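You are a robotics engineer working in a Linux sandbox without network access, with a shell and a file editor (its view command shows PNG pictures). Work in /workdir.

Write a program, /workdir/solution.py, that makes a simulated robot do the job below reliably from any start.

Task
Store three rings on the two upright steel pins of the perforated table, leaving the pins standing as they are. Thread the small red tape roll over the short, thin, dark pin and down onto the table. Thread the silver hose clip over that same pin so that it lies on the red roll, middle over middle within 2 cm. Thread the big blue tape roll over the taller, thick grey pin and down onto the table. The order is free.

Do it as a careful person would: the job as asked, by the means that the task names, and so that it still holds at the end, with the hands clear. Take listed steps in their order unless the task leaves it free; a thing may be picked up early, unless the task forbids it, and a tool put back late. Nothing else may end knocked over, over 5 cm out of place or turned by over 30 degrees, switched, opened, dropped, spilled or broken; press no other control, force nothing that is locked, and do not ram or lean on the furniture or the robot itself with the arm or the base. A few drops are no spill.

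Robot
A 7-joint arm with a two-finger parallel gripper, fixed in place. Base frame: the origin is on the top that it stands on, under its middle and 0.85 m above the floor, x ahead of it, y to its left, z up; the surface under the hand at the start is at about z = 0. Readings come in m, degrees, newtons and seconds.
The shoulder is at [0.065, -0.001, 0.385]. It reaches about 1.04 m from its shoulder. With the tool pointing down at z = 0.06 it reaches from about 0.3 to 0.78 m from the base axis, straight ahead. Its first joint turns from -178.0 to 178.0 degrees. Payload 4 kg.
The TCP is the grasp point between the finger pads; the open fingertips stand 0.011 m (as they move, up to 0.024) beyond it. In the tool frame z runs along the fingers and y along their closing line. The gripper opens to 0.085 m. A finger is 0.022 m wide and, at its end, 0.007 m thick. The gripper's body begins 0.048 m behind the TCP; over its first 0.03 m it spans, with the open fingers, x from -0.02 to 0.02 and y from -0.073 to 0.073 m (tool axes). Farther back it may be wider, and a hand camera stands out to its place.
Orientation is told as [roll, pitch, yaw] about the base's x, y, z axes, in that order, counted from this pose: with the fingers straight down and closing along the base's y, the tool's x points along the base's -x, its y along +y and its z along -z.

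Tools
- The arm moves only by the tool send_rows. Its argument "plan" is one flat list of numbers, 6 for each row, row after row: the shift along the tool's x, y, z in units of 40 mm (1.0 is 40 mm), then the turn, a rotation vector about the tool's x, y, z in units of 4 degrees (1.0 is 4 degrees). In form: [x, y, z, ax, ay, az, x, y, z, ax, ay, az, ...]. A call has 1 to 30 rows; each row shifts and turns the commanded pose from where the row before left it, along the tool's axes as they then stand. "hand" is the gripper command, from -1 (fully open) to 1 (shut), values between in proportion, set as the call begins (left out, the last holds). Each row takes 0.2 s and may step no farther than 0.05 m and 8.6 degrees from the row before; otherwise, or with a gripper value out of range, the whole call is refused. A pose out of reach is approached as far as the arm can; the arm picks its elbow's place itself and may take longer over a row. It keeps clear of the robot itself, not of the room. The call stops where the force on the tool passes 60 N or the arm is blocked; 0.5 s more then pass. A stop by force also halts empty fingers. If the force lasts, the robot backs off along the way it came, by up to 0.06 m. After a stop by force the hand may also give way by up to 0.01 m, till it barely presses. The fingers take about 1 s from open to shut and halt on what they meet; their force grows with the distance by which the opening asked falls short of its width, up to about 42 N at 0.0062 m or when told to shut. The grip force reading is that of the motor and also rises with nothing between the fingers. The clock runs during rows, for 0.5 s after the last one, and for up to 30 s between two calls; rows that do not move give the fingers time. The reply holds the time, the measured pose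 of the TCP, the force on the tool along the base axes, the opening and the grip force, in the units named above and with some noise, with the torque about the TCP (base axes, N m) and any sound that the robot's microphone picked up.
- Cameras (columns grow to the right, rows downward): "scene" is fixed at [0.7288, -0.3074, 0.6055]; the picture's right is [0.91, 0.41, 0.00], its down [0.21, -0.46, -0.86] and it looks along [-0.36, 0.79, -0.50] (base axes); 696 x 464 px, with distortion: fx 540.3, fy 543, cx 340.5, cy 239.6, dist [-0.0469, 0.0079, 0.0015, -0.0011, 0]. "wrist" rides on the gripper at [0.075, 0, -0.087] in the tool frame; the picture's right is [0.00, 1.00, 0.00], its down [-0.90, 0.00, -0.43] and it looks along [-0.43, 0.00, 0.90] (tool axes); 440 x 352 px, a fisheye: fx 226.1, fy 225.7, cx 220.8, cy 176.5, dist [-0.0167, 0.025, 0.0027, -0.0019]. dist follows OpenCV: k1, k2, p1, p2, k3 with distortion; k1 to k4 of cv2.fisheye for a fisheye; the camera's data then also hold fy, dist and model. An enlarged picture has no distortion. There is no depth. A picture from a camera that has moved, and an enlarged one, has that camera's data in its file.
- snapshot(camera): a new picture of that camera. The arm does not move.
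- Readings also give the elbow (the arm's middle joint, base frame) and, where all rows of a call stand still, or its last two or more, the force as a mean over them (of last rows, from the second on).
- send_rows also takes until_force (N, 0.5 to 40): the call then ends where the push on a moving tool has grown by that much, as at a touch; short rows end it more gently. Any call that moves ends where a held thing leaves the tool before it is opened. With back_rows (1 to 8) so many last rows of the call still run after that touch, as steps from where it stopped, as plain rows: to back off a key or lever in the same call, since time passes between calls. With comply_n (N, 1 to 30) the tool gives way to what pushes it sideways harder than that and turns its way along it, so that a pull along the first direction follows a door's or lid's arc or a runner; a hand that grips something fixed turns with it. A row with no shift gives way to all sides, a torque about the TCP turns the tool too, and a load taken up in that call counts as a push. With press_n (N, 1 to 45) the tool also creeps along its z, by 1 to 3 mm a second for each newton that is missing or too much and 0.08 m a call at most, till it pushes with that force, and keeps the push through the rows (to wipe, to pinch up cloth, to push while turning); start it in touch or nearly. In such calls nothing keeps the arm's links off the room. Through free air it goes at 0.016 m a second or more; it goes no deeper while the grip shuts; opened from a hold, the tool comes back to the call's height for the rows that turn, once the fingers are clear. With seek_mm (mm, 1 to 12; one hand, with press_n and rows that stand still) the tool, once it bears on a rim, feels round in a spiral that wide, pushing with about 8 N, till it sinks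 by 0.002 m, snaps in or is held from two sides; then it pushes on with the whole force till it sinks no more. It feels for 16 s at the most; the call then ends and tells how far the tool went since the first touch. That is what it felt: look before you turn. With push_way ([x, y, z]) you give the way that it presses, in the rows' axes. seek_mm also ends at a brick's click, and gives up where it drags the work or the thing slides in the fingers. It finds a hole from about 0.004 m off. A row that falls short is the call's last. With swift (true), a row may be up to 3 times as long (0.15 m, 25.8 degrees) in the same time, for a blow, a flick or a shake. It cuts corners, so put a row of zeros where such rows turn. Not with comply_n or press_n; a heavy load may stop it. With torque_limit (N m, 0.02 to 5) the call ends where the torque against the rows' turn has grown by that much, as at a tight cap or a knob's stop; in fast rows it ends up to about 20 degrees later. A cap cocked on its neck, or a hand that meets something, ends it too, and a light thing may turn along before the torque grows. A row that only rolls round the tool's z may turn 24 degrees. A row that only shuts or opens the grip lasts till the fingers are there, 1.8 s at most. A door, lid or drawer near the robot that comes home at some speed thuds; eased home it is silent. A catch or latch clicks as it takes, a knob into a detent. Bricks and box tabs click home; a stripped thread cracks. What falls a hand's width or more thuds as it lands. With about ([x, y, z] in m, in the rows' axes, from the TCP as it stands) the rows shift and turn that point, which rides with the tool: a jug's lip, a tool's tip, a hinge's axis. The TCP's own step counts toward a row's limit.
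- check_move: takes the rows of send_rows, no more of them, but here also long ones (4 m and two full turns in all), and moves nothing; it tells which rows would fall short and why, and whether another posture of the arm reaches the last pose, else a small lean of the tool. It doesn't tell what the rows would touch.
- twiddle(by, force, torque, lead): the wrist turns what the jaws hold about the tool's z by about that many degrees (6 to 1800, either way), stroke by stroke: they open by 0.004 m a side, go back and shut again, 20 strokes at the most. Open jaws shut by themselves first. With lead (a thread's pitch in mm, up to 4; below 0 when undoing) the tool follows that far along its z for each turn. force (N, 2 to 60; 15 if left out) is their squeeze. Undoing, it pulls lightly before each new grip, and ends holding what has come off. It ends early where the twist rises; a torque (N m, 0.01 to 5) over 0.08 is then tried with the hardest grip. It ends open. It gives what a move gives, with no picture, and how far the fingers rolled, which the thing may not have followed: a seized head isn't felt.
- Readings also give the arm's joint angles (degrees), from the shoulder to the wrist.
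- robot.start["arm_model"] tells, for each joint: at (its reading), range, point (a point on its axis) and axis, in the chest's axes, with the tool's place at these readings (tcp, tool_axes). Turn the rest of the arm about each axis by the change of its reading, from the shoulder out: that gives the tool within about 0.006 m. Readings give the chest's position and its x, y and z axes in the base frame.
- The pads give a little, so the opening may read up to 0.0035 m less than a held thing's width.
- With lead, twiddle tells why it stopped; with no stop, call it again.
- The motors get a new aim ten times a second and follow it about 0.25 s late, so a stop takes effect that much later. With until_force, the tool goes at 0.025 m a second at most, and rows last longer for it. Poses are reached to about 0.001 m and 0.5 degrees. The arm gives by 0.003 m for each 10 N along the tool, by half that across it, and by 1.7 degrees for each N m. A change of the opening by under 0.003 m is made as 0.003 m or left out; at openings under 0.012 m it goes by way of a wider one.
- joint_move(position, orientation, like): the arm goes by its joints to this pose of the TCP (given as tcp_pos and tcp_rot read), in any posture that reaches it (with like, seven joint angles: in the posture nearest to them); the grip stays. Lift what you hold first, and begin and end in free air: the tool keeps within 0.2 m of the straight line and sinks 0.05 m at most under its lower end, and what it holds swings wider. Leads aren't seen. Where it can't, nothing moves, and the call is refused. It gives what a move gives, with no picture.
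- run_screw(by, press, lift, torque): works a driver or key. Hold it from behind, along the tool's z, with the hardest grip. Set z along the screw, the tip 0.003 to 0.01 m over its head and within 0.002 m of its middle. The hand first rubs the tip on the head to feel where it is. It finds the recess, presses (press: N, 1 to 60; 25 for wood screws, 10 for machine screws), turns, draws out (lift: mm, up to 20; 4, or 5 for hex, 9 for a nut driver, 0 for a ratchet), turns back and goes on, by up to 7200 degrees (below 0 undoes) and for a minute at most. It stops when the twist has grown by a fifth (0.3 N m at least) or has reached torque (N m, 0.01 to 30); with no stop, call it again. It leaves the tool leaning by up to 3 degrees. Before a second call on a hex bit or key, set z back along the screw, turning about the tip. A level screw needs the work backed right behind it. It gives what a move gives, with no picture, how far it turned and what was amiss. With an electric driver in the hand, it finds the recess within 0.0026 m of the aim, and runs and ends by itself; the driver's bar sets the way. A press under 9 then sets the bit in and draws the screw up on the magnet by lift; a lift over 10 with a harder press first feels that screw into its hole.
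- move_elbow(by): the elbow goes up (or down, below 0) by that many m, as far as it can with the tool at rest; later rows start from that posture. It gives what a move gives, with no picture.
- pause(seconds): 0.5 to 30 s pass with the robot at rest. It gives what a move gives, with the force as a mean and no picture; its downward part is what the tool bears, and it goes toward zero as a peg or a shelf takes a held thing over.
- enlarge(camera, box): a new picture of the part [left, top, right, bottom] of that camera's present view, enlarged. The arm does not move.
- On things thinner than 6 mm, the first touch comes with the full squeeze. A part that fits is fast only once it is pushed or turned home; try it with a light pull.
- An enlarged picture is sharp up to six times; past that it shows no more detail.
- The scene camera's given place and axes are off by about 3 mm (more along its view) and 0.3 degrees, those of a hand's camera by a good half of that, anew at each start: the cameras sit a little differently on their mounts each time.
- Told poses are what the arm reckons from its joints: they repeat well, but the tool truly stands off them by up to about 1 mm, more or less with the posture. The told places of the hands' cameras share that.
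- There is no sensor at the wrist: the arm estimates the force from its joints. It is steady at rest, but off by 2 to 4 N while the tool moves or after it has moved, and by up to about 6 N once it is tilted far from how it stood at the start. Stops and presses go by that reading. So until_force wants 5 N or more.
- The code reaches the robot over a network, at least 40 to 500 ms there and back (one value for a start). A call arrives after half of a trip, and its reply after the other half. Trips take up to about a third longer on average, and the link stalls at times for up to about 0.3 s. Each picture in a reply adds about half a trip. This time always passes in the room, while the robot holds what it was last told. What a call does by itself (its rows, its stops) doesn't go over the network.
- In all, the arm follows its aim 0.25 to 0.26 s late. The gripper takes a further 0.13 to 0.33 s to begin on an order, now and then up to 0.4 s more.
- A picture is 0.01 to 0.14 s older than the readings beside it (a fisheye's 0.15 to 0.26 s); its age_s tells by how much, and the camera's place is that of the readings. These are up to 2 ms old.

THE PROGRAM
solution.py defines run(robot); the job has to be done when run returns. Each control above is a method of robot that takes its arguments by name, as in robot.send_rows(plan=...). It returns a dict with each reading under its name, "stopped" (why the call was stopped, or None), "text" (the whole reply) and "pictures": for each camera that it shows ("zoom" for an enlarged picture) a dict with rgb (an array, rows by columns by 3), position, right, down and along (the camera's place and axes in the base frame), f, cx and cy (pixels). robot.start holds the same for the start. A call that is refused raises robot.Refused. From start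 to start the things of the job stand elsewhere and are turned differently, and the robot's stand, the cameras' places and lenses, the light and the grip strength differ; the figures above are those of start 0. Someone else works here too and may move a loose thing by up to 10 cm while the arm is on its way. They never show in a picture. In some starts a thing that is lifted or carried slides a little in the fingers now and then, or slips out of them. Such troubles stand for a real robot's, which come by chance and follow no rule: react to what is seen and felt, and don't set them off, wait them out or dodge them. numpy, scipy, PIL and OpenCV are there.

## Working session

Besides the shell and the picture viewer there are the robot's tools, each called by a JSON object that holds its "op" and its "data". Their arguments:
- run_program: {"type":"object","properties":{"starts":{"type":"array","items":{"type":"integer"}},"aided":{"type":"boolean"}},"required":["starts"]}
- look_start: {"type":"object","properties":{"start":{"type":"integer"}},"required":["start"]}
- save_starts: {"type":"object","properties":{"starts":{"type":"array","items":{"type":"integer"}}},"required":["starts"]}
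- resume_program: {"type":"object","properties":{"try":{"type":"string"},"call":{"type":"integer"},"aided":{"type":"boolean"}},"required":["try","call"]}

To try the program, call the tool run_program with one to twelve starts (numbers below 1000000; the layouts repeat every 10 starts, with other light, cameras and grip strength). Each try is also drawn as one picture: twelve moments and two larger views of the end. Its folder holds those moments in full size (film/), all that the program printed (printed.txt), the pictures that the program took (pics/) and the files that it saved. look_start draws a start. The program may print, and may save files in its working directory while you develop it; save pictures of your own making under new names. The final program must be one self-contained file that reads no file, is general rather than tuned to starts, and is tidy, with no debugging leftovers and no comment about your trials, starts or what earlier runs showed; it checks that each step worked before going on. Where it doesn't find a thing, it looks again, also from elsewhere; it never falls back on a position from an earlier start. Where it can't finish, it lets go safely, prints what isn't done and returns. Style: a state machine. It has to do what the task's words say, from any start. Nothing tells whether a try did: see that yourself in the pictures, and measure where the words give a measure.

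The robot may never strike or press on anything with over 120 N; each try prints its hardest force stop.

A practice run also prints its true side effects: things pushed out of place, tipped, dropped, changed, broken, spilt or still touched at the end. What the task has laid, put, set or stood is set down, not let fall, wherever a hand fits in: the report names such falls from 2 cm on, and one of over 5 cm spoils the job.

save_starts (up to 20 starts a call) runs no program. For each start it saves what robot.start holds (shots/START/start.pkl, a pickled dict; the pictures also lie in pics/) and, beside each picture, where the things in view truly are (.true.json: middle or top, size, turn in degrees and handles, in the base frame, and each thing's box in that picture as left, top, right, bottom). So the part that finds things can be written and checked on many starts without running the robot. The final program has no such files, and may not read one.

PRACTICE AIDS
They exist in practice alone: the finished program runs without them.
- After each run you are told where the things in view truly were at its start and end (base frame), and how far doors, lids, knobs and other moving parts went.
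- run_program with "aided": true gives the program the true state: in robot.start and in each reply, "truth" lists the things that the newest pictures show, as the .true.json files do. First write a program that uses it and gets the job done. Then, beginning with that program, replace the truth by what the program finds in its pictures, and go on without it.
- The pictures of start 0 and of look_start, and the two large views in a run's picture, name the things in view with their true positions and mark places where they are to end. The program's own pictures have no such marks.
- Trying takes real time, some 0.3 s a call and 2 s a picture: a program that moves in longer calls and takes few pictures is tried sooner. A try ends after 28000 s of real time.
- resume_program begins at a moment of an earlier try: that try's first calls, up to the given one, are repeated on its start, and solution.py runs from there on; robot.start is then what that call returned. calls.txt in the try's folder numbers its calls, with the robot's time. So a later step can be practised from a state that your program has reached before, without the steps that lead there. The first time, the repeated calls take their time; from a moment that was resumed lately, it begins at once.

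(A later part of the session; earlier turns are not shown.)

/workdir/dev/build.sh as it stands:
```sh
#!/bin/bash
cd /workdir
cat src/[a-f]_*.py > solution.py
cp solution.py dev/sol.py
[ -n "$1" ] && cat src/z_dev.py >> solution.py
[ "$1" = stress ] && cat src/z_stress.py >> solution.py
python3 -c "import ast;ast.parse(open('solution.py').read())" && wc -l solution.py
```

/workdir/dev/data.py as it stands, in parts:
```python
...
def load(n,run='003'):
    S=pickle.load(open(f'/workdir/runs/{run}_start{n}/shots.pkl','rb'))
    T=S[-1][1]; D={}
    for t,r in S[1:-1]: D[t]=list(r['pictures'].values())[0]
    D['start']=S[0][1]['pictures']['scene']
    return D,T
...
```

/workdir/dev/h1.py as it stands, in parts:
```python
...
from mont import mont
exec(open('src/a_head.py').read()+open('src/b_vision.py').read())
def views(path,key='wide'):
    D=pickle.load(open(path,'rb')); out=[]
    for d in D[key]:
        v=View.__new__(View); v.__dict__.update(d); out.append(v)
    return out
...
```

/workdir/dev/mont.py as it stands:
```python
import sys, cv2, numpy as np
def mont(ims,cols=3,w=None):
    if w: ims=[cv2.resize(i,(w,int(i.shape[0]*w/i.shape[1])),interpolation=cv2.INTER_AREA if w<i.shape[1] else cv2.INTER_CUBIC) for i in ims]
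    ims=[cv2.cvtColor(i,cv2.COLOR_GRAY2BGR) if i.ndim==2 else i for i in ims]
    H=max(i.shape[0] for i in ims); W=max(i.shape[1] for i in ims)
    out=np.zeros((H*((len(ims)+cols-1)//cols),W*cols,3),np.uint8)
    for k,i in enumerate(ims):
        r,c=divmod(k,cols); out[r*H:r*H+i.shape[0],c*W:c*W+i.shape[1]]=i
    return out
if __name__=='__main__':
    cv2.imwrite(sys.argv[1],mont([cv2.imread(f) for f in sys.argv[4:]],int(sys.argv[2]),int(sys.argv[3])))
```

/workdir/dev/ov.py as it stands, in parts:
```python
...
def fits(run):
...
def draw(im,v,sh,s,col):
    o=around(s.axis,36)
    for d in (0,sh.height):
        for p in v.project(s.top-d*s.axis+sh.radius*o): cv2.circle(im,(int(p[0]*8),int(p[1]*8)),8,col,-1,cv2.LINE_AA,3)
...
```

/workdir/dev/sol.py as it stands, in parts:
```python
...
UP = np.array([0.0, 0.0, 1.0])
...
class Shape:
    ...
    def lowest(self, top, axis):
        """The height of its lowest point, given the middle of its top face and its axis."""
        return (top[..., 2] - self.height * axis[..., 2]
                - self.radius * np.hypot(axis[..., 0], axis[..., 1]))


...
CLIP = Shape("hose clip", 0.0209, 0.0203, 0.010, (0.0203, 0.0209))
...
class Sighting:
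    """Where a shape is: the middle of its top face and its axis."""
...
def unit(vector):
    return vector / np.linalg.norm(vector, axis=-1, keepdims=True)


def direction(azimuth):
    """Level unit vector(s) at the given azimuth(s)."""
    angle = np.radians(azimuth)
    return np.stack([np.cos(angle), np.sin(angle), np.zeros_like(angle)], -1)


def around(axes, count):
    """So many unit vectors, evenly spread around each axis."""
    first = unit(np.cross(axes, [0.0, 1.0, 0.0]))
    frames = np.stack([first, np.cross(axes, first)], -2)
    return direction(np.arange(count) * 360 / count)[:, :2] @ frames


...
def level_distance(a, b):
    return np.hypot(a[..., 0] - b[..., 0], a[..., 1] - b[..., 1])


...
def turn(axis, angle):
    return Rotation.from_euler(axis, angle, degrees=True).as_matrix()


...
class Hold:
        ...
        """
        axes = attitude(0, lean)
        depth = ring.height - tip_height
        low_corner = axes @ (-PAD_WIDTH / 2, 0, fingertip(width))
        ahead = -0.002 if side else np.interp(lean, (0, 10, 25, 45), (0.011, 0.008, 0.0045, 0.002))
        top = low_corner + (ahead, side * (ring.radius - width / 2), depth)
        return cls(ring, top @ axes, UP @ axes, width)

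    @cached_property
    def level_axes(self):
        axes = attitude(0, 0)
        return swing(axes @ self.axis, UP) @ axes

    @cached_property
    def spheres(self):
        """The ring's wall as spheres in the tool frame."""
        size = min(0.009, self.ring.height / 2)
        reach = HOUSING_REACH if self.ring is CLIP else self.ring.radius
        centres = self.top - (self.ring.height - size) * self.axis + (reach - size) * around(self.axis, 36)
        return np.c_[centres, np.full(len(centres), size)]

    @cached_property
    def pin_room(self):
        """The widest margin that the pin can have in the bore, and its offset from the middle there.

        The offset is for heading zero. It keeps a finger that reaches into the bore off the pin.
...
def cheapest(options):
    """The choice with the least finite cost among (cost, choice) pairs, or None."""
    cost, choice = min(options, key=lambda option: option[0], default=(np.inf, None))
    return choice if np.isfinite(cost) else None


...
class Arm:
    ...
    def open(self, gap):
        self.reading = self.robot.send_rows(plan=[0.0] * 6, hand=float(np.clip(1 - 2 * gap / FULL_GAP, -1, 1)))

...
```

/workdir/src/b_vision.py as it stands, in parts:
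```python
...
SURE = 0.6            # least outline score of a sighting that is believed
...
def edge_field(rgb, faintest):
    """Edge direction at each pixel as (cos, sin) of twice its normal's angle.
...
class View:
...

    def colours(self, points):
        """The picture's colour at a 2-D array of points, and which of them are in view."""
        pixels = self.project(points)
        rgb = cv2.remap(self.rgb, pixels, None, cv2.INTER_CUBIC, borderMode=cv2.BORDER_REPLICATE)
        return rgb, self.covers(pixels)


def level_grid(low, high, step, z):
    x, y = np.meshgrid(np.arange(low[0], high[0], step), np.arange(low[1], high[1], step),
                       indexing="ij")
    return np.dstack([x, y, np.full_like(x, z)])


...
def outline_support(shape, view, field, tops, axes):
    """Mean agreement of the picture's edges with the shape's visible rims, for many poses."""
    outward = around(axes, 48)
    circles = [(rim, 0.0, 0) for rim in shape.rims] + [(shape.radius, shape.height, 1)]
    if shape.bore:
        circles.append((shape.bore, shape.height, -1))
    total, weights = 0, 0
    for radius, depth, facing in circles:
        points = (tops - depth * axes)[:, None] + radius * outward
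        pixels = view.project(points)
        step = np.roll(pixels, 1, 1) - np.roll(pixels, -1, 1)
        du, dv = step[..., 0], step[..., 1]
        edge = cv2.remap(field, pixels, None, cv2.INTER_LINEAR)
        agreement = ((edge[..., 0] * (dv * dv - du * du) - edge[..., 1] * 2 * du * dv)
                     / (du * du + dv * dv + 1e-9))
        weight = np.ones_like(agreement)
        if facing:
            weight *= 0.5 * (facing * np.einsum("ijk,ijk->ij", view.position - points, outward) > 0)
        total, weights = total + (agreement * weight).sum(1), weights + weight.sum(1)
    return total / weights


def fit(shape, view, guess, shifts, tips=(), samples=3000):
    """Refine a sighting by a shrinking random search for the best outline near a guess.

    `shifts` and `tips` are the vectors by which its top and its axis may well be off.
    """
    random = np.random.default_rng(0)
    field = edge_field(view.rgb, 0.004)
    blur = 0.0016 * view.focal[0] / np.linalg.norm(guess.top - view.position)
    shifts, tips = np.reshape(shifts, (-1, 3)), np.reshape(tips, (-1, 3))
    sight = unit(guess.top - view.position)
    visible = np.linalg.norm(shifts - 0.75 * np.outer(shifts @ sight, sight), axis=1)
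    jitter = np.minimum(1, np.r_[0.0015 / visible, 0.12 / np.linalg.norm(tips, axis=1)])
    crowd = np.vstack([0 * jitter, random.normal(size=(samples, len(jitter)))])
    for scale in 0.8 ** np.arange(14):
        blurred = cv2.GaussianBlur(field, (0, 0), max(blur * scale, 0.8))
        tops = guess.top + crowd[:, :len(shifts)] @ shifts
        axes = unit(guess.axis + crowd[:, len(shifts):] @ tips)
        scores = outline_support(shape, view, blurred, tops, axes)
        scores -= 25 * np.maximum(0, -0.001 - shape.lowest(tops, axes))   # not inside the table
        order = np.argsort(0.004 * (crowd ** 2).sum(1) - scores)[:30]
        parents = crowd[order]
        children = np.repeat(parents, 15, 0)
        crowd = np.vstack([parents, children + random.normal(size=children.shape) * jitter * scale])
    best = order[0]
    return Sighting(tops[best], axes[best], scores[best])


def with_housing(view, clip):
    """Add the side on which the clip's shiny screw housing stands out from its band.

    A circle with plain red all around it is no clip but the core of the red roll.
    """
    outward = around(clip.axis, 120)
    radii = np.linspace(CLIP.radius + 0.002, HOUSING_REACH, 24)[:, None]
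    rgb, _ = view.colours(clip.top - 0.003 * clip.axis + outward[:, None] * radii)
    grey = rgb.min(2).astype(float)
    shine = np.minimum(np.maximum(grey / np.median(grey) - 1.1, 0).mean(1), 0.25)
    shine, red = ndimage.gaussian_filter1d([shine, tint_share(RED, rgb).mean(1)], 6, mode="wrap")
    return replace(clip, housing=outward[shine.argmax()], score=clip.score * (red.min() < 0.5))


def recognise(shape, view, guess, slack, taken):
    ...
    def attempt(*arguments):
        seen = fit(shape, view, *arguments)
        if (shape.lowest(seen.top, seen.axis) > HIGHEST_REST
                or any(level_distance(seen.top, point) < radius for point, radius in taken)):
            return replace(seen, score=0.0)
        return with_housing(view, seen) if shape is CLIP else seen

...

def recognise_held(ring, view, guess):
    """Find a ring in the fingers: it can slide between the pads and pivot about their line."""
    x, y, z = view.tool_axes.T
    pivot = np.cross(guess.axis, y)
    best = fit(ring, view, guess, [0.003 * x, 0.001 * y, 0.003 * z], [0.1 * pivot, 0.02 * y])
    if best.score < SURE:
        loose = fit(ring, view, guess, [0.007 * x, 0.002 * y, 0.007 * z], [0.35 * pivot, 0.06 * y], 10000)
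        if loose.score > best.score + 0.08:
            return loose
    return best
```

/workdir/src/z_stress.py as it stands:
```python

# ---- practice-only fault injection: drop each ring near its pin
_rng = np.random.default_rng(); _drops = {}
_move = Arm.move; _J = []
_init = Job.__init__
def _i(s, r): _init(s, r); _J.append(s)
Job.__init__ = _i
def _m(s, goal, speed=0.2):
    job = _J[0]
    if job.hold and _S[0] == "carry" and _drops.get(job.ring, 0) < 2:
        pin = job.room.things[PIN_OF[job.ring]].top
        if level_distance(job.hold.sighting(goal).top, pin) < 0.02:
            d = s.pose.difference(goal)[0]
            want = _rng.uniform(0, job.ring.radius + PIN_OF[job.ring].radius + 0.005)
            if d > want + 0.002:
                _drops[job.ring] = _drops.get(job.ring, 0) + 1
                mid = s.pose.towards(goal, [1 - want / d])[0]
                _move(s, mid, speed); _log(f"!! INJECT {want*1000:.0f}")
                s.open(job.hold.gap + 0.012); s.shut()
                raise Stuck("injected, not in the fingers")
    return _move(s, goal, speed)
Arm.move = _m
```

View /tmp/m.png

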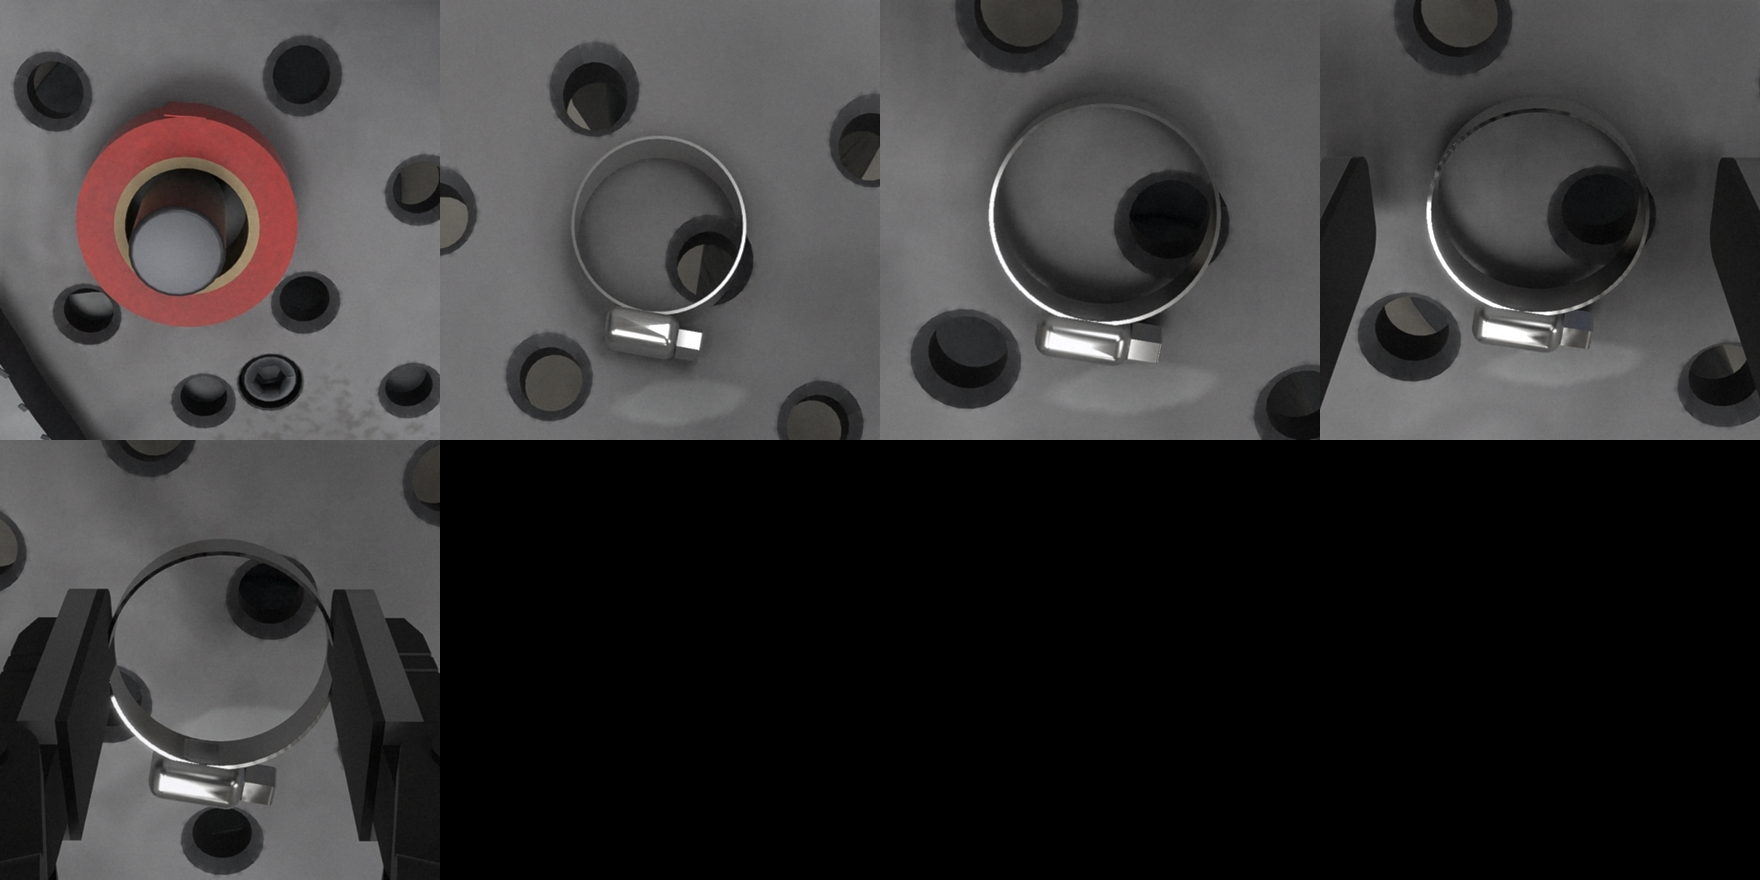

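```bash
cd /workdir && python3 - <<'E'
from PIL import Image
import glob
fs=[f for f in sorted(glob.glob('/workdir/runs/014_start47/pics/*_zoom.png')) if 129<=int(f.split('/')[-1][:3])<=165]
ims=[Image.open(f).convert('RGB').resize((440,440)) for f in fs]
print(fs)
W=Image.new('RGB',(440*4,440*2))
for i,im in enumerate(ims[:8]): W.paste(im,(440*(i%4),440*(i//4)))
W.save('/tmp/m.png')
E
grep -n -A200 "INJECT 19" runs/014_start46/log.txt | cut -c1-190 | grep -vE "candidates" | head -40
```

```text
['/workdir/runs/014_start47/pics/139_zoom.png', '/workdir/runs/014_start47/pics/141_zoom.png', '/workdir/runs/014_start47/pics/144_zoom.png', '/workdir/runs/014_start47/pics/146_zoom.png', '/workdir/runs/014_start47/pics/149_zoom.png', '/workdir/runs/014_start47/pics/154_zoom.png', '/workdir/runs/014_start47/pics/157_zoom.png', '/workdir/runs/014_start47/pics/162_zoom.png', '/workdir/runs/014_start47/pics/165_zoom.png']
219:!! INJECT 19
220-    #129 t217.3 send n1 {'hand': -0.27} (516.5,404.6,76.9) [0.4, 8.9, -178.2] F[0.6, -1.2, -1.1] gap53.8/0.1 q[43, 58, -3, 78, 14, 39, -54] e0.61  
221-    #130 t218.9 send n1 {'hand': 1.0} (516.5,404.6,76.8) [0.4, 8.9, -178.2] F[0.6, -1.1, -1.1] gap0.0/16.0 q[43, 58, -3, 78, 14, 39, -54] e0.61  
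222-!! Stuck injected, not in the fingers
223-== RECOVER hose clip t218.9 Hold((-1.2,-0.3,16.4) ax[0.17, 0.0, -0.99] gap42.0)
224-    #131 t220.8 send n1 {'hand': -0.22} (516.5,404.6,76.8) [0.4, 8.9, -178.2] F[0.6, -1.2, -1.1] gap51.8/0.0 q[43, 58, -3, 78, 14, 39, -54] e0.61  
225-    #132 t221.7 send n2 {'until_force': 12} (516.9,404.8,85.8) [0.3, 8.9, -178.2] F[1.5, -2.2, -1.9] gap51.8/0.1 q[43, 57, -3, 78, 14, 40, -53] e0.61  
226-== LOCATE hose clip t221.7 
227-    #133 t224.0 send n8  (515.9,403.3,112.2) [0.2, 4.2, -158.8] F[-0.2, 0.1, 0.4] gap51.8/0.0 q[36, 56, -13, 74, 17, 47, -32] e0.62  
228-    #134 t226.2 send n8  (515.9,402.3,138.4) [-0.1, 0.0, -138.3] F[1.8, 0.5, -1.8] gap51.8/0.0 q[32, 57, -20, 68, 19, 58, -12] e0.61  
229-    #135 t227.7 send n1 {'hand': -1.0} (515.9,402.4,138.4) [-0.1, 0.0, -138.3] F[1.8, 0.4, -1.7] gap85.1/0.0 q[32, 57, -20, 68, 19, 58, -12] e0.61  
230-    #136 enlarge [169, 104, 272, 206]
232-  fit hose clip -> [(505.4,401.1,29.0) tilt0 s0.42] TRUE (522.3,422.7,24.0) tilt118 yaw-4.0 0.2s
233-  fit hose clip -> [(500.8,393.8,15.9) tilt18 s0.64] TRUE (522.3,422.7,24.0) tilt118 yaw-4.0 0.7s
234-  fit hose clip -> [(520.6,411.5,18.0) tilt28 s0.80] TRUE (522.3,422.7,24.0) tilt118 yaw-4.0 0.6s
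235-== REACH hose clip t227.7 
236-  plan_grip  -> None 0.5s
237-  plan_grip  -> None 0.2s
238-== CHOOSE hose clip t227.7 
239-== LOCATE blue tape roll t227.7 
240-    #137 t232.2 send n8  (442.5,482.9,115.3) [0.1, 20.0, -128.6] F[2.2, -1.0, -0.7] gap85.1/0.0 q[44, 51, -12, 93, 28, 19, -24] e0.65  
241-    #138 enlarge [133, 9, 308, 167]
243-  fit blue tape roll -> [(513.1,572.7,25.0) tilt0 s0.96] TRUE (513.0,572.0,25.5) tilt0 yaw-103.0 0.3s
244-== REACH blue tape roll t232.2 
245-  plan_grip  -> (Hold((1.5,-45.5,11.2) ax[0.77, 0.0, -0.64] gap21.0) <(558.9,564.5,31.0) h92 l50>) 0.5s
246-    #139 t234.8 send n1 {'hand': -0.01} (442.7,483.0,115.4) [0.1, 20.0, -128.2] F[1.8, -0.8, -1.9] gap42.9/0.1 q[44, 51, -12, 93, 28, 19, -24] e0.65  
247-    #140 t237.2 send n9  (501.1,524.1,96.0) [0.2, 35.2, -108.1] F[3.1, -0.6, -0.1] gap42.9/0.1 q[27, 61, -26, 89, 42, 4, -4] e0.59  
248-    #141 t239.5 send n9  (559.1,564.0,75.7) [-0.2, 50.2, -88.7] F[2.0, -1.8, 0.9] gap42.9/0.0 q[6, 94, -72, 67, 54, 27, 41] e0.36  
249-    #142 t244.9 move n0  (558.8,564.6,76.5) [-0.2, 50.2, -88.6] F[1.6, 0.0, -1.0] gap42.9/0.1 q[28, 73, -10, 68, -72, 36, 122] e0.51  
250-    #143 enlarge [81, 133, 259, 312]
252-  fit blue tape roll -> [(513.0,572.8,25.0) tilt0 s0.67] TRUE (513.0,572.0,25.5) tilt0 yaw-103.0 0.3s
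253-  fit blue tape roll -> [(512.9,572.9,24.3) tilt0 s0.67] TRUE (513.0,572.0,25.5) tilt0 yaw-103.0 0.6s
254-  fit blue tape roll -> [(512.8,572.8,24.7) tilt1 s0.67] TRUE (513.0,572.0,25.5) tilt0 yaw-103.0 0.5s
255-    #144 t247.9 send n4  (559.1,564.3,60.3) [-0.2, 50.2, -88.6] F[2.6, 0.1, 0.4] gap42.9/0.0 q[28, 74, -10, 67, -72, 36, 123] e0.50  
256-    #145 t249.8 send n6 {'until_force': 8} (557.8,564.4,31.0) [0.4, 49.8, -88.2] F[2.3, -0.8, 0.5] gap42.9/0.1 q[28, 78, -11, 65, -73, 34, 126] e0.48  
257-    #146 enlarge [48, 90, 274, 323]
259-  fit blue tape roll -> [(511.8,572.1,25.0) tilt0 s0.70] TRUE (513.0,572.0,25.5) tilt0 yaw-103.0 0.2s
260-  fit blue tape roll -> [(512.0,572.1,25.7) tilt1 s0.70] TRUE (513.0,572.0,25.5) tilt0 yaw-103.0 0.6s
261-  fit blue tape roll -> [(512.0,572.2,25.5) tilt1 s0.70] TRUE (513.0,572.0,25.5) tilt0 yaw-103.0 0.4s
262-== GRIP blue tape roll t249.8 
```

View /tmp/m.png

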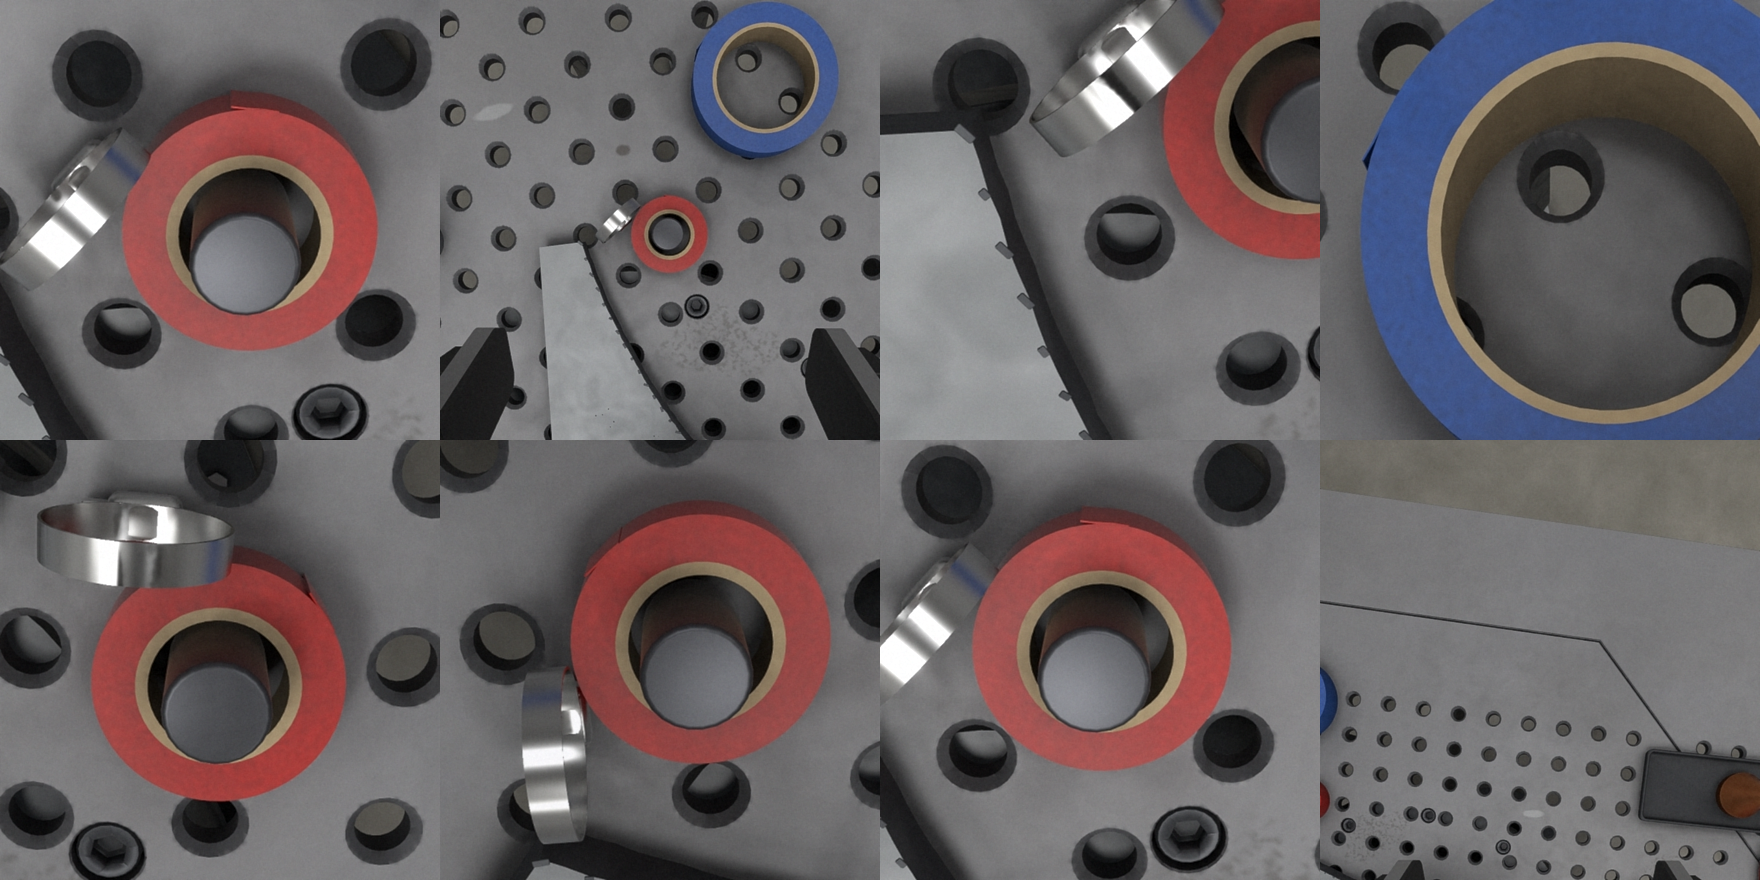

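```bash
cd /workdir && for d in runs/0{05,06,07,08,09,10,11,12,13}_start*; do [ -f $d/log.txt ] && grep -H -E "^==|^!!|send" $d/log.txt | awk -v d=$d '/== /{st=$2" "$3} /send/{p=$0} /!! .*(left|not in the f)/{match(p,/\([-0-9.,]+\)/); print d, st, substr(p,RSTART,RLENGTH)}' ; done | sed 's/runs\///' ; ls -d runs/0{05,06,07,08,09,10,11,12,13}_start* | wc -l; cat dev/rm.py dev/p4.py | head -60
```

```text
008_start11 CARRY blue (606.6,565.4,68.2)
009_start11 PICK hose (479.8,562.0,53.3)
009_start11 PICK hose (478.3,554.9,51.4)
009_start11 PICK hose (475.4,551.7,45.2)
009_start11 PICK hose (474.9,549.8,56.9)
011_start23 CARRY red (501.9,383.3,71.3)
011_start24 PICK blue (682.6,381.0,59.2)
012_start37 PICK hose (440.9,528.8,47.7)
012_start37 PICK hose (442.6,534.3,59.7)
013_start37 GRIP hose (417.2,644.8,60.9)
36
import sys; sys.path.insert(0,'dev')
from ov import *
import os
def room_of(run):
    D=pickle.load(open(f'runs/{run}/dev.pkl','rb'))
    st=pickle.load(open('shots/0/start.pkl','rb'))
    room=Room(st['arm_model'],st['chest position'])
    room.things[SHORT_PIN]=Sighting(np.array([.5,.4,.04]),UP); room.things[TALL_PIN]=Sighting(np.array([.35,.55,.075]),UP)
    for f in fits(run):
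        if f['shape'] not in room.things and f['state']=='locate': room.things[f['shape']]=with_housing(f['view'],f['seen']) if f['shape'] is CLIP else f['seen']
    c=f'/tmp/hm_{run}.npy'
    if not os.path.exists(c): np.save(c,height_map([mkview(v) for v in D['wide']],MAP_LOW,MAP_HIGH,Room.CELL))
    room.set_clutter(np.load(c),MAP_LOW)
    return room
def wrist_angles(room,pose):
    w,e,_=room.wrist_and_elbow(pose); f=unit(w-e); side=unit(np.cross(UP,w-room.shoulder)); down=np.cross(side,f)
    z=pose.axes[:,2]
    return np.degrees(np.arctan2(z@side,z@down)),np.degrees(np.arccos(z@f))
if __name__=='__main__':
    room=room_of('011_start28')
    room.things[RED]=Sighting(np.array([.5,.4,.019]),UP); room.things[CLIP]=Sighting(np.array([.5,.4,.029]),UP)
    for lean in (40,45,50):
      for side in (-1,1):
        hold=Hold.planned(BLUE,lean,side,0.021,0.007)
        print(lean,side,'margin',round(hold.pin_room[0]*1000,1))
        if lean==45: continue
        hand=np.vstack([hand_spheres(hold.gap), hand_spheres(hold.gap + 0.005)])
        for tw in range(-90,91,15):
            p=hold.pose_on_pin(room.things[TALL_PIN].top,0,62+tw)
            q5,q6=wrist_angles(room,p)
            print(f"  {tw}:{room.cost(p,hand,(BLUE,TALL_PIN),-.005):.1f}/{room.robot_clearance(p,hand,(BLUE,TALL_PIN))*1000:.0f}mm/{q5:.0f},{q6:.0f}",end='')
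        print()
    for xy in ((.635,.465),(.609,.61),(.672,.287),(.513,.572),(.7,.5)):
        print(xy,end=' ')
        hold=Hold.planned(BLUE,45,-1,0.021,0.007); top=np.array([*xy,.025])
        for tw in range(-90,91,30):
            p=hold.pose(top,room.bearing(top)+tw); q5,q6=wrist_angles(room,p)
            print(f"  {tw}:{room.wrist_and_elbow(p)[2]*1000:.0f}mm/{q5:.0f},{q6:.0f}",end='')
        print()
import sys,time; sys.path.insert(0,'dev')
from rm import *
for run in sys.argv[1:]:
    room=room_of(run)
    print(run,end=' ')
    for ring in (RED,CLIP,BLUE):
        t=time.process_time(); hold,pose=plan_grip(room,ring); t1=time.process_time()
        h=plan_threading(room,hold,pose); pin=PIN_OF[ring]
        goal=hold.pose_on_pin(room.things[pin].top,pin.height+.012,h)
        r=plan_route(room,pose.shifted(UP*.035),goal,hand_spheres(hold.gap),hold)
        print(f"| l{np.degrees(np.arccos(-pose.axes[2,2])):.0f} tw{room.twist(pose):.0f}>{room.twist(goal):.0f} q{np.round(wrist_angles(room,pose)).astype(int)}>{np.round(wrist_angles(room,goal)).astype(int)} n{len(r)} z{(r[0].position[2]-pose.position[2])*1000:.0f} {t1-t:.1f}/{time.process_time()-t1:.1f}s",end=' ')
        room.things[ring]=Sighting(at_height(hold.sighting(goal).top,SEAT_HEIGHT[ring]+ring.height),UP)
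    print()
```

```bash
cd /workdir && ls shots | head -30 && python3 - <<'E'
import pickle,glob,numpy as np
f=sorted(glob.glob('shots/*/start.pkl'))[0]
s=pickle.load(open(f,'rb'))
for k,v in s['arm_model'].items(): print(k,v)
print(s['chest position'],s['chest axes'],s['joint angles'],s['tcp_pos'])
E
```

```text
0
1
10
11
12
13
14
15
16
17
18
19
2
3
4
5
6
7
8
9
at [83.94, 17.5, -4.06, 91.94, 1.24, 70.73, 91.74]
range [[-175.0, 175.0], [-126.0, 126.0], [-175.0, 175.0], [2.0, 145.0], [-175.0, 175.0], [-117.0, 117.0], [-175.0, 175.0]]
point [[0.06, 0.0, -0.1283], [0.0653, -0.0006, 0.0], [0.0784, 0.0617, 0.2007], [0.0787, 0.1248, 0.4015], [0.0783, 0.3216, 0.3324], [0.0812, 0.4215, 0.2972], [0.0809, 0.4211, 0.1297]]
axis [[0.0, 0.0, 1.0], [-0.9944, 0.1055, 0.0], [-0.0317, -0.2991, -0.9537], [-0.999, 0.0381, 0.0213], [-0.0289, -0.9428, 0.3321], [-0.9995, 0.031, 0.001], [0.001, 0.0022, 1.0]]
slides [False, False, False, False, False, False, False]
tcp [0.0807, 0.4208, -0.0123]
tool_axes [[-1.0, 0.0006, 0.001], [0.0006, 1.0, -0.0022], [-0.001, -0.0022, -1.0]]
[-0.0001, -0.0001, 0.3849] [[1.0, 0.0004, 0.0], [-0.0004, 1.0, 0.0], [0.0, 0.0, 1.0]] [83.9, 17.5, -4.1, 91.9, 1.2, 70.7, 91.7] [0.0806, 0.4209, 0.3727]
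```

```bash
cd /workdir && cp -r src src_v1 && cat dev/ov.py && python3 - <<'E'
import re
p='src/b_vision.py'; s=open(p).read()
s=s.replace('''    outward = around(axes, 48)
    circles =''','''    averted = np.sum((view.position - tops) * axes, 1, keepdims=True) < 0
    tops, axes = tops - averted * shape.height * axes, np.where(averted, -axes, axes)
    outward = around(axes, 48)
    circles =''')
old=s[s.index('def fit('):s.index('def with_housing')]
new='''def fit(shape, views, guess, shifts, tips=(), samples=3000):
    """Refine a sighting by a shrinking random search for the best outline near a guess.

    `shifts` and `tips` are the vectors by which its top and its axis may well be off.
    """
    random = np.random.default_rng(0)
    shifts, tips = np.reshape(shifts, (-1, 3)), np.reshape(tips, (-1, 3))
    sight = unit(guess.top - views[0].position)
    visible = np.linalg.norm(shifts - 0.75 * np.outer(shifts @ sight, sight), axis=1)
    jitter = np.minimum(1, np.r_[0.0015 / visible, 0.12 / np.linalg.norm(tips, axis=1)])
    crowd = np.vstack([0 * jitter, random.normal(size=(samples, len(jitter)))])
    for scale in 0.8 ** np.arange(14):
        tops = guess.top + crowd[:, :len(shifts)] @ shifts
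        axes = unit(guess.axis + crowd[:, len(shifts):] @ tips)
        scores = np.mean([outline_support(shape, view, view.edges(guess.top, 0.0016 * scale), tops, axes)
                          for view in views], 0)
        scores -= 25 * np.maximum(0, -0.001 - shape.lowest(tops, axes))   # not inside the table
        order = np.argsort(0.004 * (crowd ** 2).sum(1) - scores)[:30]
        parents = crowd[order]
        children = np.repeat(parents, 15, 0)
        crowd = np.vstack([parents, children + random.normal(size=children.shape) * jitter * scale])
    best = order[0]
    return Sighting(tops[best], axes[best], scores[best])


'''
s=s.replace(old,new)
s=s.replace('''    def colours(self, points):''','''    @cached_property
    def _edge_field(self):
        return edge_field(self.rgb, 0.004)

    def edges(self, point, blur):
        """The picture's edge field, blurred by a length as it shows at a point."""
        pixels = blur * self.focal[0] / np.linalg.norm(point - self.position)
        return cv2.GaussianBlur(self._edge_field, (0, 0), max(pixels, 0.8))

    def colours(self, points):''')
s=s.replace("seen = fit(shape, view, *arguments)","seen = fit(shape, [view], *arguments)")
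s=s.replace("best = fit(ring, view, guess,","best = fit(ring, [view], guess,").replace("loose = fit(ring, view, guess,","loose = fit(ring, [view], guess,")
s=s.replace('''def recognise_held(''','''def recognise_upset(ring, views, near, reach):
    """Find a ring that leans steeply or stands on edge, in views from several sides at once."""
    spots = level_grid(near - reach, near + reach, 0.003, 0).reshape(-1, 3)
    fields = [view.edges(near, 0.002) for view in views]
    guesses = []
    for angles in product((30, 50, 70, 88), range(10, 360, 20)):
        axes = np.tile(turn("yz", angles) @ UP, (len(spots), 1))
        tops = spots + np.outer(0.002 - ring.lowest(spots, axes), UP)
        scores = sum(outline_support(ring, *pair, tops, axes) for pair in zip(views, fields))
        guesses.append(Sighting(tops[scores.argmax()], axes[0], scores.max()))
    guesses.sort(key=lambda guess: -guess.score)
    return max((fit(ring, views, guess, 0.003 * np.eye(3), 0.15 * around(guess.axis, 4)[:2])
                for guess in guesses[:12]), key=lambda seen: seen.score)


def recognise_held(''')
open(p,'w').write(s)
E
dev/build.sh dev
```

```text
import sys,pickle; sys.path.insert(0,'dev')
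from mont import mont
exec(open('dev/sol.py').read())
SH={s.name:s for s in (RED,BLUE,CLIP,SHORT_PIN,TALL_PIN)}
NAMES = {RED: "insulating tape", BLUE: "masking tape", CLIP: "hose clip", SHORT_PIN: "short stop pin", TALL_PIN: "long stop pin"}
def mkview(d):
    v=View.__new__(View); v.__dict__.update(d); v.__dict__.setdefault('explained',np.zeros(v.rgb.shape[:2],np.uint8)); return v
def fits(run):
    out=[]; last=None
    for name,a,r,T,line,state in pickle.load(open(f'runs/{run}/dev.pkl','rb'))['fits']:
        sh=SH[a[0]]; t=T.get(NAMES[sh]); c=None
        if t:
            c=np.array(t['centre'],float); c[2]+=t['size'][2]/2
            if sh is CLIP: c-=0.0037*direction(t['yaw']-90.0)
        out.append(dict(shape=sh,view=mkview(a[1]),guess=Sighting(**a[2]),seen=Sighting(**r),true=c,T=t,state=state,first=a[1]['rgb'] is not last))
        last=a[1]['rgb']
    return out
def draw(im,v,sh,s,col):
    o=around(s.axis,36)
    for d in (0,sh.height):
        for p in v.project(s.top-d*s.axis+sh.radius*o): cv2.circle(im,(int(p[0]*8),int(p[1]*8)),8,col,-1,cv2.LINE_AA,3)
def pic(f,gain=1.4):
    im=np.uint8(np.clip(f['view'].rgb[...,::-1]*gain,0,255)).copy()
    draw(im,f['view'],f['shape'],f['seen'],(0,255,255))
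    if f['true'] is not None: draw(im,f['view'],f['shape'],Sighting(f['true'],UP),(0,255,0))
    cv2.putText(im,f"{f['state']} {f['seen'].score:.2f}",(5,20),0,.6,(255,255,255),1)
    return im
if __name__=='__main__':
    F=[f for r in sys.argv[2:] for f in fits(r) if sys.argv[1] in f['shape'].name and f['first']]
    cv2.imwrite('/tmp/m.png',mont([pic(f) for f in F[:12]],4 if len(F)>9 else 3,400))
1411 solution.py
```

```bash
cd /workdir && cat > dev/up.py <<'E'
import sys,time; sys.path.insert(0,'dev')
from ov import *
F=[f for f in fits('014_start47') if f['shape'] is CLIP and f['first'] and f['T']['tilt']>80]
V=[f['view'] for f in F]
for idx in ([0,3,4],[0,3],[3,4]):
    vs=[V[i] for i in idx]; t=time.time()
    s=recognise_upset(CLIP,vs,np.array([.5,.4,.02]),.07); print(idx,s.top-s.axis*.005,s.axis,s.score,time.time()-t,F[0]['T'])
ims=[]
for v in [V[i] for i in (0,3,4)]:
    im=v.rgb[...,::-1].copy(); draw(im,v,CLIP,s,(0,255,255)); ims.append(im)
F=[f for f in fits('014_start46') if f['shape'] is CLIP and f['first'] and f['T']['tilt']==118]
print(len(F))
vs=[f['view'] for f in F]
s=recognise_upset(CLIP,vs,np.array([.5,.4,.02]),.07); print(s.top-s.axis*.005,s.axis,s.score,F[0]['T'])
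for v in vs[:3]:
    im=v.rgb[...,::-1].copy(); draw(im,v,CLIP,s,(0,255,255)); ims.append(im)
cv2.imwrite('/tmp/m.png',mont(ims,3,440))
E
python3 dev/up.py
```

```text
[0, 3, 4] [0.49909277 0.39859097 0.01406905] [ 0.01890062 -0.02381529  0.99953769] 0.8068056 23.509143114089966 {'name': 'hose clip', 'centre': [0.48, 0.437, 0.024], 'size': [0.042, 0.049, 0.012], 'yaw': 178.0, 'tilt': 92, 'foot_top_z': [0.0, 0.049]}
[0, 3] [0.49904431 0.39828221 0.01369622] [0.02660379 0.00143535 0.99964503] 0.81320024 16.253782272338867 {'name': 'hose clip', 'centre': [0.48, 0.437, 0.024], 'size': [0.042, 0.049, 0.012], 'yaw': 178.0, 'tilt': 92, 'foot_top_z': [0.0, 0.049]}
[3, 4] [0.49905872 0.39858771 0.01397207] [ 0.02317738 -0.01376661  0.99963658] 0.8114028 17.36948585510254 {'name': 'hose clip', 'centre': [0.48, 0.437, 0.024], 'size': [0.042, 0.049, 0.012], 'yaw': 178.0, 'tilt': 92, 'foot_top_z': [0.0, 0.049]}
3
[0.52490244 0.4152345  0.01985022] [0.68185759 0.56837563 0.46045562] 0.84450275 {'name': 'hose clip', 'centre': [0.522, 0.419, 0.018], 'size': [0.042, 0.049, 0.012], 'yaw': -4.0, 'tilt': 118, 'foot_top_z': [-0.01, 0.046]}
```

View /tmp/m.png

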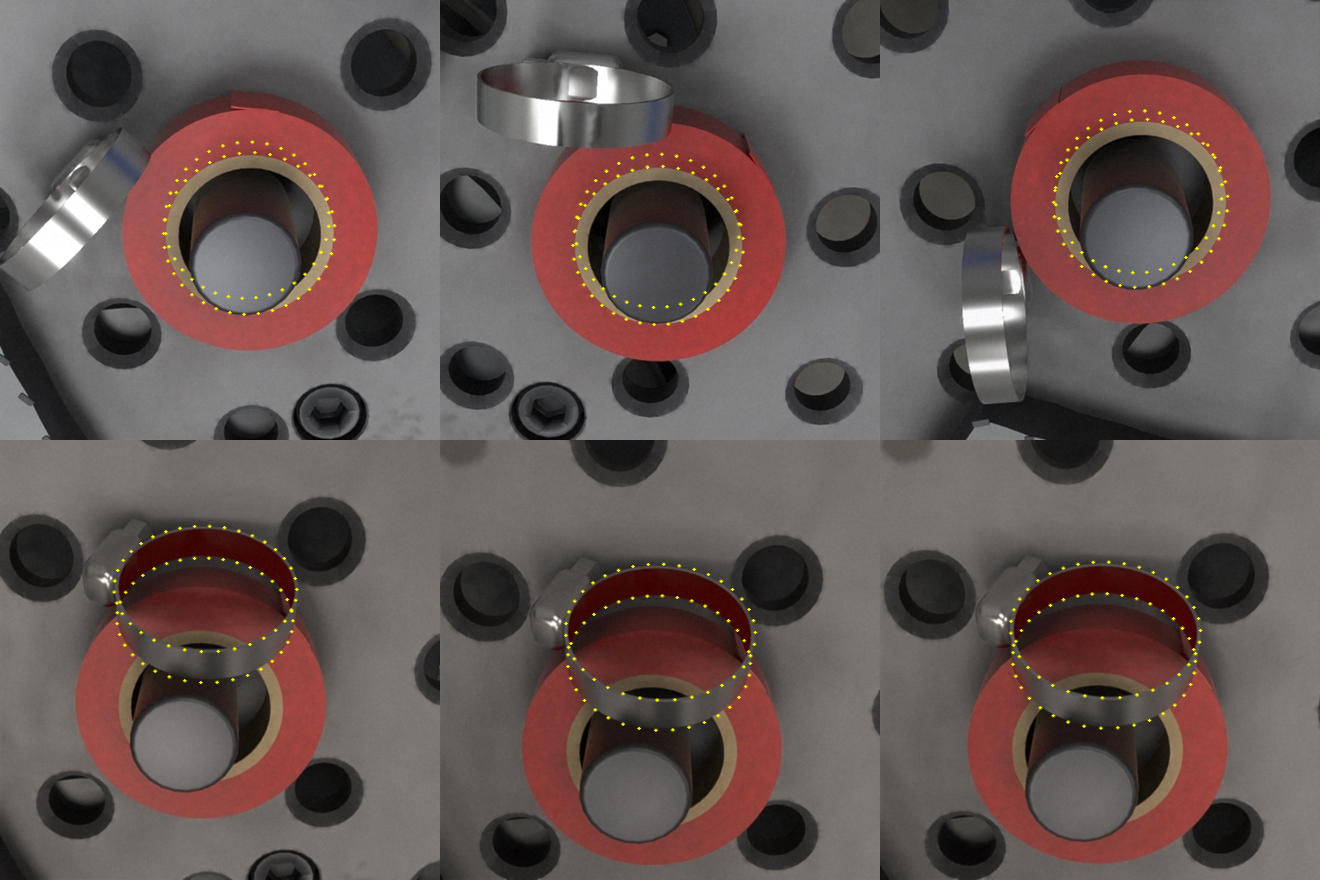

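```bash
cd /workdir && python3 - <<'E'
p='src/b_vision.py'; s=open(p).read()
old=s[s.index('def recognise_upset('):s.index('def recognise_held')]
new='''def recognise_upset(ring, views, near, reach):
    """Find a ring that leans or stands on edge, in views from several sides at once; or None."""
    spots = level_grid(near - reach, near + reach, 0.004, 0).reshape(-1, 3)
    fields = [view.edges(near, 0.002) for view in views]
    guesses = []
    for angles in product((40, 64, 88), range(10, 360, 20)):
        axes = np.tile(turn("yz", angles) @ UP, (len(spots), 1))
        tops = spots + np.outer(0.002 - ring.lowest(spots, axes), UP)
        scores = sum(outline_support(ring, *pair, tops, axes) for pair in zip(views, fields))
        guesses.append((angles[0], Sighting(tops[scores.argmax()], axes[0], scores.max())))
    guesses.sort(key=lambda guess: -guess[1].score)
    fits = [fit(ring, views, guess, 0.003 * np.eye(3), 0.15 * around(guess.axis, 4)[:2], 1000)
            for _, guess in guesses[:12]]
    for (a, g), f in zip(guesses, fits): print(a, g.top.round(3), round(g.score / len(views), 2), f.top.round(3), round(f.tilt), round(f.score, 2))
    return cheapest((-seen.score, seen) for seen in fits if seen.tilt > 20 and seen.score > SURE)


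'''
s=s.replace(old,new); open(p,'w').write(s)
E
dev/build.sh dev; sed -i 's/for idx in .*/for idx in ([0,3,4],):/' dev/up.py; python3 dev/up.py
```

```text
1413 solution.py
40 [0.502 0.398 0.023] 0.4 [0.499 0.398 0.017] 19 0.7
40 [0.502 0.398 0.023] 0.4 [0.499 0.398 0.017] 19 0.7
40 [0.502 0.398 0.023] 0.4 [0.499 0.398 0.017] 20 0.7
40 [0.498 0.402 0.023] 0.39 [0.5   0.4   0.019] 34 0.64
40 [0.502 0.402 0.023] 0.39 [0.5   0.4   0.021] 47 0.64
40 [0.502 0.402 0.023] 0.39 [0.5   0.4   0.019] 34 0.64
40 [0.502 0.398 0.023] 0.39 [0.499 0.398 0.019] 4 0.78
40 [0.498 0.402 0.023] 0.38 [0.499 0.402 0.023] 46 0.61
40 [0.502 0.398 0.023] 0.35 [0.499 0.398 0.019] 4 0.79
40 [0.498 0.402 0.023] 0.34 [0.499 0.399 0.019] 3 0.8
64 [0.502 0.402 0.025] 0.3 [0.5   0.401 0.021] 47 0.61
64 [0.502 0.402 0.025] 0.29 [0.5   0.4   0.021] 47 0.64
[0, 3, 4] [0.49788996 0.39708436 0.01754437] [0.50258551 0.5276241  0.6848508 ] 0.6405404 15.46837306022644 {'name': 'hose clip', 'centre': [0.48, 0.437, 0.024], 'size': [0.042, 0.049, 0.012], 'yaw': 178.0, 'tilt': 92, 'foot_top_z': [0.0, 0.049]}
3
64 [0.53  0.418 0.025] 0.38 [0.528 0.418 0.022] 63 0.84
64 [0.53  0.418 0.025] 0.33 [0.528 0.418 0.022] 63 0.84
40 [0.526 0.414 0.023] 0.33 [0.526 0.416 0.025] 49 0.77
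40 [0.526 0.418 0.023] 0.33 [0.526 0.416 0.025] 50 0.77
40 [0.502 0.398 0.023] 0.32 [0.503 0.398 0.02 ] 39 0.54
40 [0.526 0.414 0.023] 0.32 [0.526 0.416 0.025] 49 0.77
40 [0.502 0.398 0.023] 0.32 [0.502 0.4   0.021] 50 0.56
40 [0.502 0.398 0.023] 0.31 [0.503 0.396 0.022] 35 0.55
40 [0.502 0.398 0.023] 0.31 [0.502 0.401 0.021] 46 0.55
88 [0.546 0.39  0.023] 0.31 [0.545 0.388 0.021] 89 0.59
40 [0.526 0.414 0.023] 0.3 [0.526 0.416 0.021] 27 0.66
40 [0.522 0.414 0.023] 0.3 [0.521 0.412 0.02 ] 24 0.67
[0.52490986 0.41520251 0.01982459] [0.68506355 0.56590343 0.45873876] 0.84423995 {'name': 'hose clip', 'centre': [0.522, 0.419, 0.018], 'size': [0.042, 0.049, 0.012], 'yaw': -4.0, 'tilt': 118, 'foot_top_z': [-0.01, 0.046]}
```

```bash
cd /workdir && python3 - <<'E'
p='src/b_vision.py'; s=open(p).read()
s=s.replace("def recognise_upset(ring, views, near, reach):","def recognise_upset(ring, views, near, reach, taken):")
s=s.replace('''reshape(-1, 3)
    fields = [view.edges''','''reshape(-1, 3)
    for point, radius in taken:
        spots = spots[level_distance(spots, point) > radius]
    fields = [view.edges''')
open(p,'w').write(s)
E
dev/build.sh dev; sed -i 's/,\.07)/,.07,[(np.array([.5,.398,0]),.0186)])/' dev/up.py; python3 dev/up.py
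```

```text
1415 solution.py
64 [0.438 0.414 0.025] 0.25 [0.435 0.418 0.023] 66 0.39
64 [0.43  0.406 0.025] 0.22 [0.431 0.411 0.022] 66 0.38
88 [0.518 0.426 0.023] 0.22 [0.518 0.427 0.021] 85 0.35
64 [0.47  0.386 0.025] 0.19 [0.466 0.392 0.022] 68 0.43
88 [0.53  0.422 0.023] 0.19 [0.532 0.429 0.022] 100 0.41
64 [0.466 0.418 0.025] 0.19 [0.467 0.416 0.025] 66 0.41
88 [0.506 0.422 0.023] 0.18 [0.503 0.423 0.022] 83 0.32
88 [0.534 0.41  0.023] 0.17 [0.533 0.412 0.022] 86 0.3
88 [0.526 0.41  0.023] 0.17 [0.528 0.411 0.024] 82 0.3
88 [0.522 0.43  0.023] 0.17 [0.523 0.434 0.022] 95 0.33
88 [0.526 0.402 0.023] 0.16 [0.525 0.397 0.02 ] 92 0.33
88 [0.538 0.402 0.023] 0.16 [0.537 0.398 0.021] 87 0.27Traceback (most recent call last):
  File "/workdir/dev/up.py", line 7, in <module>
    s=recognise_upset(CLIP,vs,np.array([.5,.4,.02]),.07,[(np.array([.5,.398,0]),.0186)]); print(idx,s.top-s.axis*.005,s.axis,s.score,time.time()-t,F[0]['T'])
                                                                                                    ^^^^^
AttributeError: 'NoneType' object has no attribute 'top'
```

```bash
cd /workdir && cat > dev/up2.py <<'E'
import sys,time; sys.path.insert(0,'dev')
from ov import *
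F=[f for f in fits('014_start47') if f['shape'] is CLIP and f['first'] and f['T']['tilt']>80]
V=[F[i]['view'] for i in (0,3,4)]
for az in (70,90,110):
    g=Sighting(np.array([.48,.437,.028])+.005*direction(az),direction(az))
    s=fit(CLIP,V,g,.004*np.eye(3),.2*around(g.axis,4)[:2],10000)
    print(s.top-.005*s.axis,s.axis,s.score,[outline_support(CLIP,v,v.edges(s.top,b),s.top[None],s.axis[None]).round(2)[0] for b in (0,.002) for v in V])
E
python3 dev/up2.py
```

```text
[0.47957939 0.4356469  0.03214079] [ 0.04232441  0.99909582 -0.00402336] 0.39639607 [np.float32(0.25), np.float32(0.63), np.float32(0.31), np.float32(0.08), np.float32(0.08), np.float32(-0.03)]
[0.47926968 0.43557988 0.03153724] [ 0.04571444  0.99894692 -0.00390382] 0.3909298 [np.float32(0.27), np.float32(0.63), np.float32(0.27), np.float32(0.08), np.float32(0.08), np.float32(-0.03)]
[0.47969325 0.43559204 0.03193779] [ 0.04026611  0.999154   -0.00836245] 0.39441717 [np.float32(0.26), np.float32(0.61), np.float32(0.32), np.float32(0.08), np.float32(0.08), np.float32(-0.03)]
```

```bash
cd /workdir && cat >> dev/up2.py <<'E'
ims=[]
for v in V:
    im=v.rgb[...,::-1].copy(); draw(im,v,CLIP,s,(0,255,255)); ims.append(im)
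for v in V:
    e=v.edges(s.top,0); ims.append(cv2.cvtColor(np.uint8(np.dstack([(np.degrees(np.arctan2(e[...,1],e[...,0]))%360)/2,255+0*e[...,0],255*np.hypot(e[...,0],e[...,1])])),cv2.COLOR_HSV2BGR))
cv2.imwrite('/tmp/m.png',mont(ims,3,440))
E
python3 dev/up2.py >/dev/null
```

```text
(no output)
```

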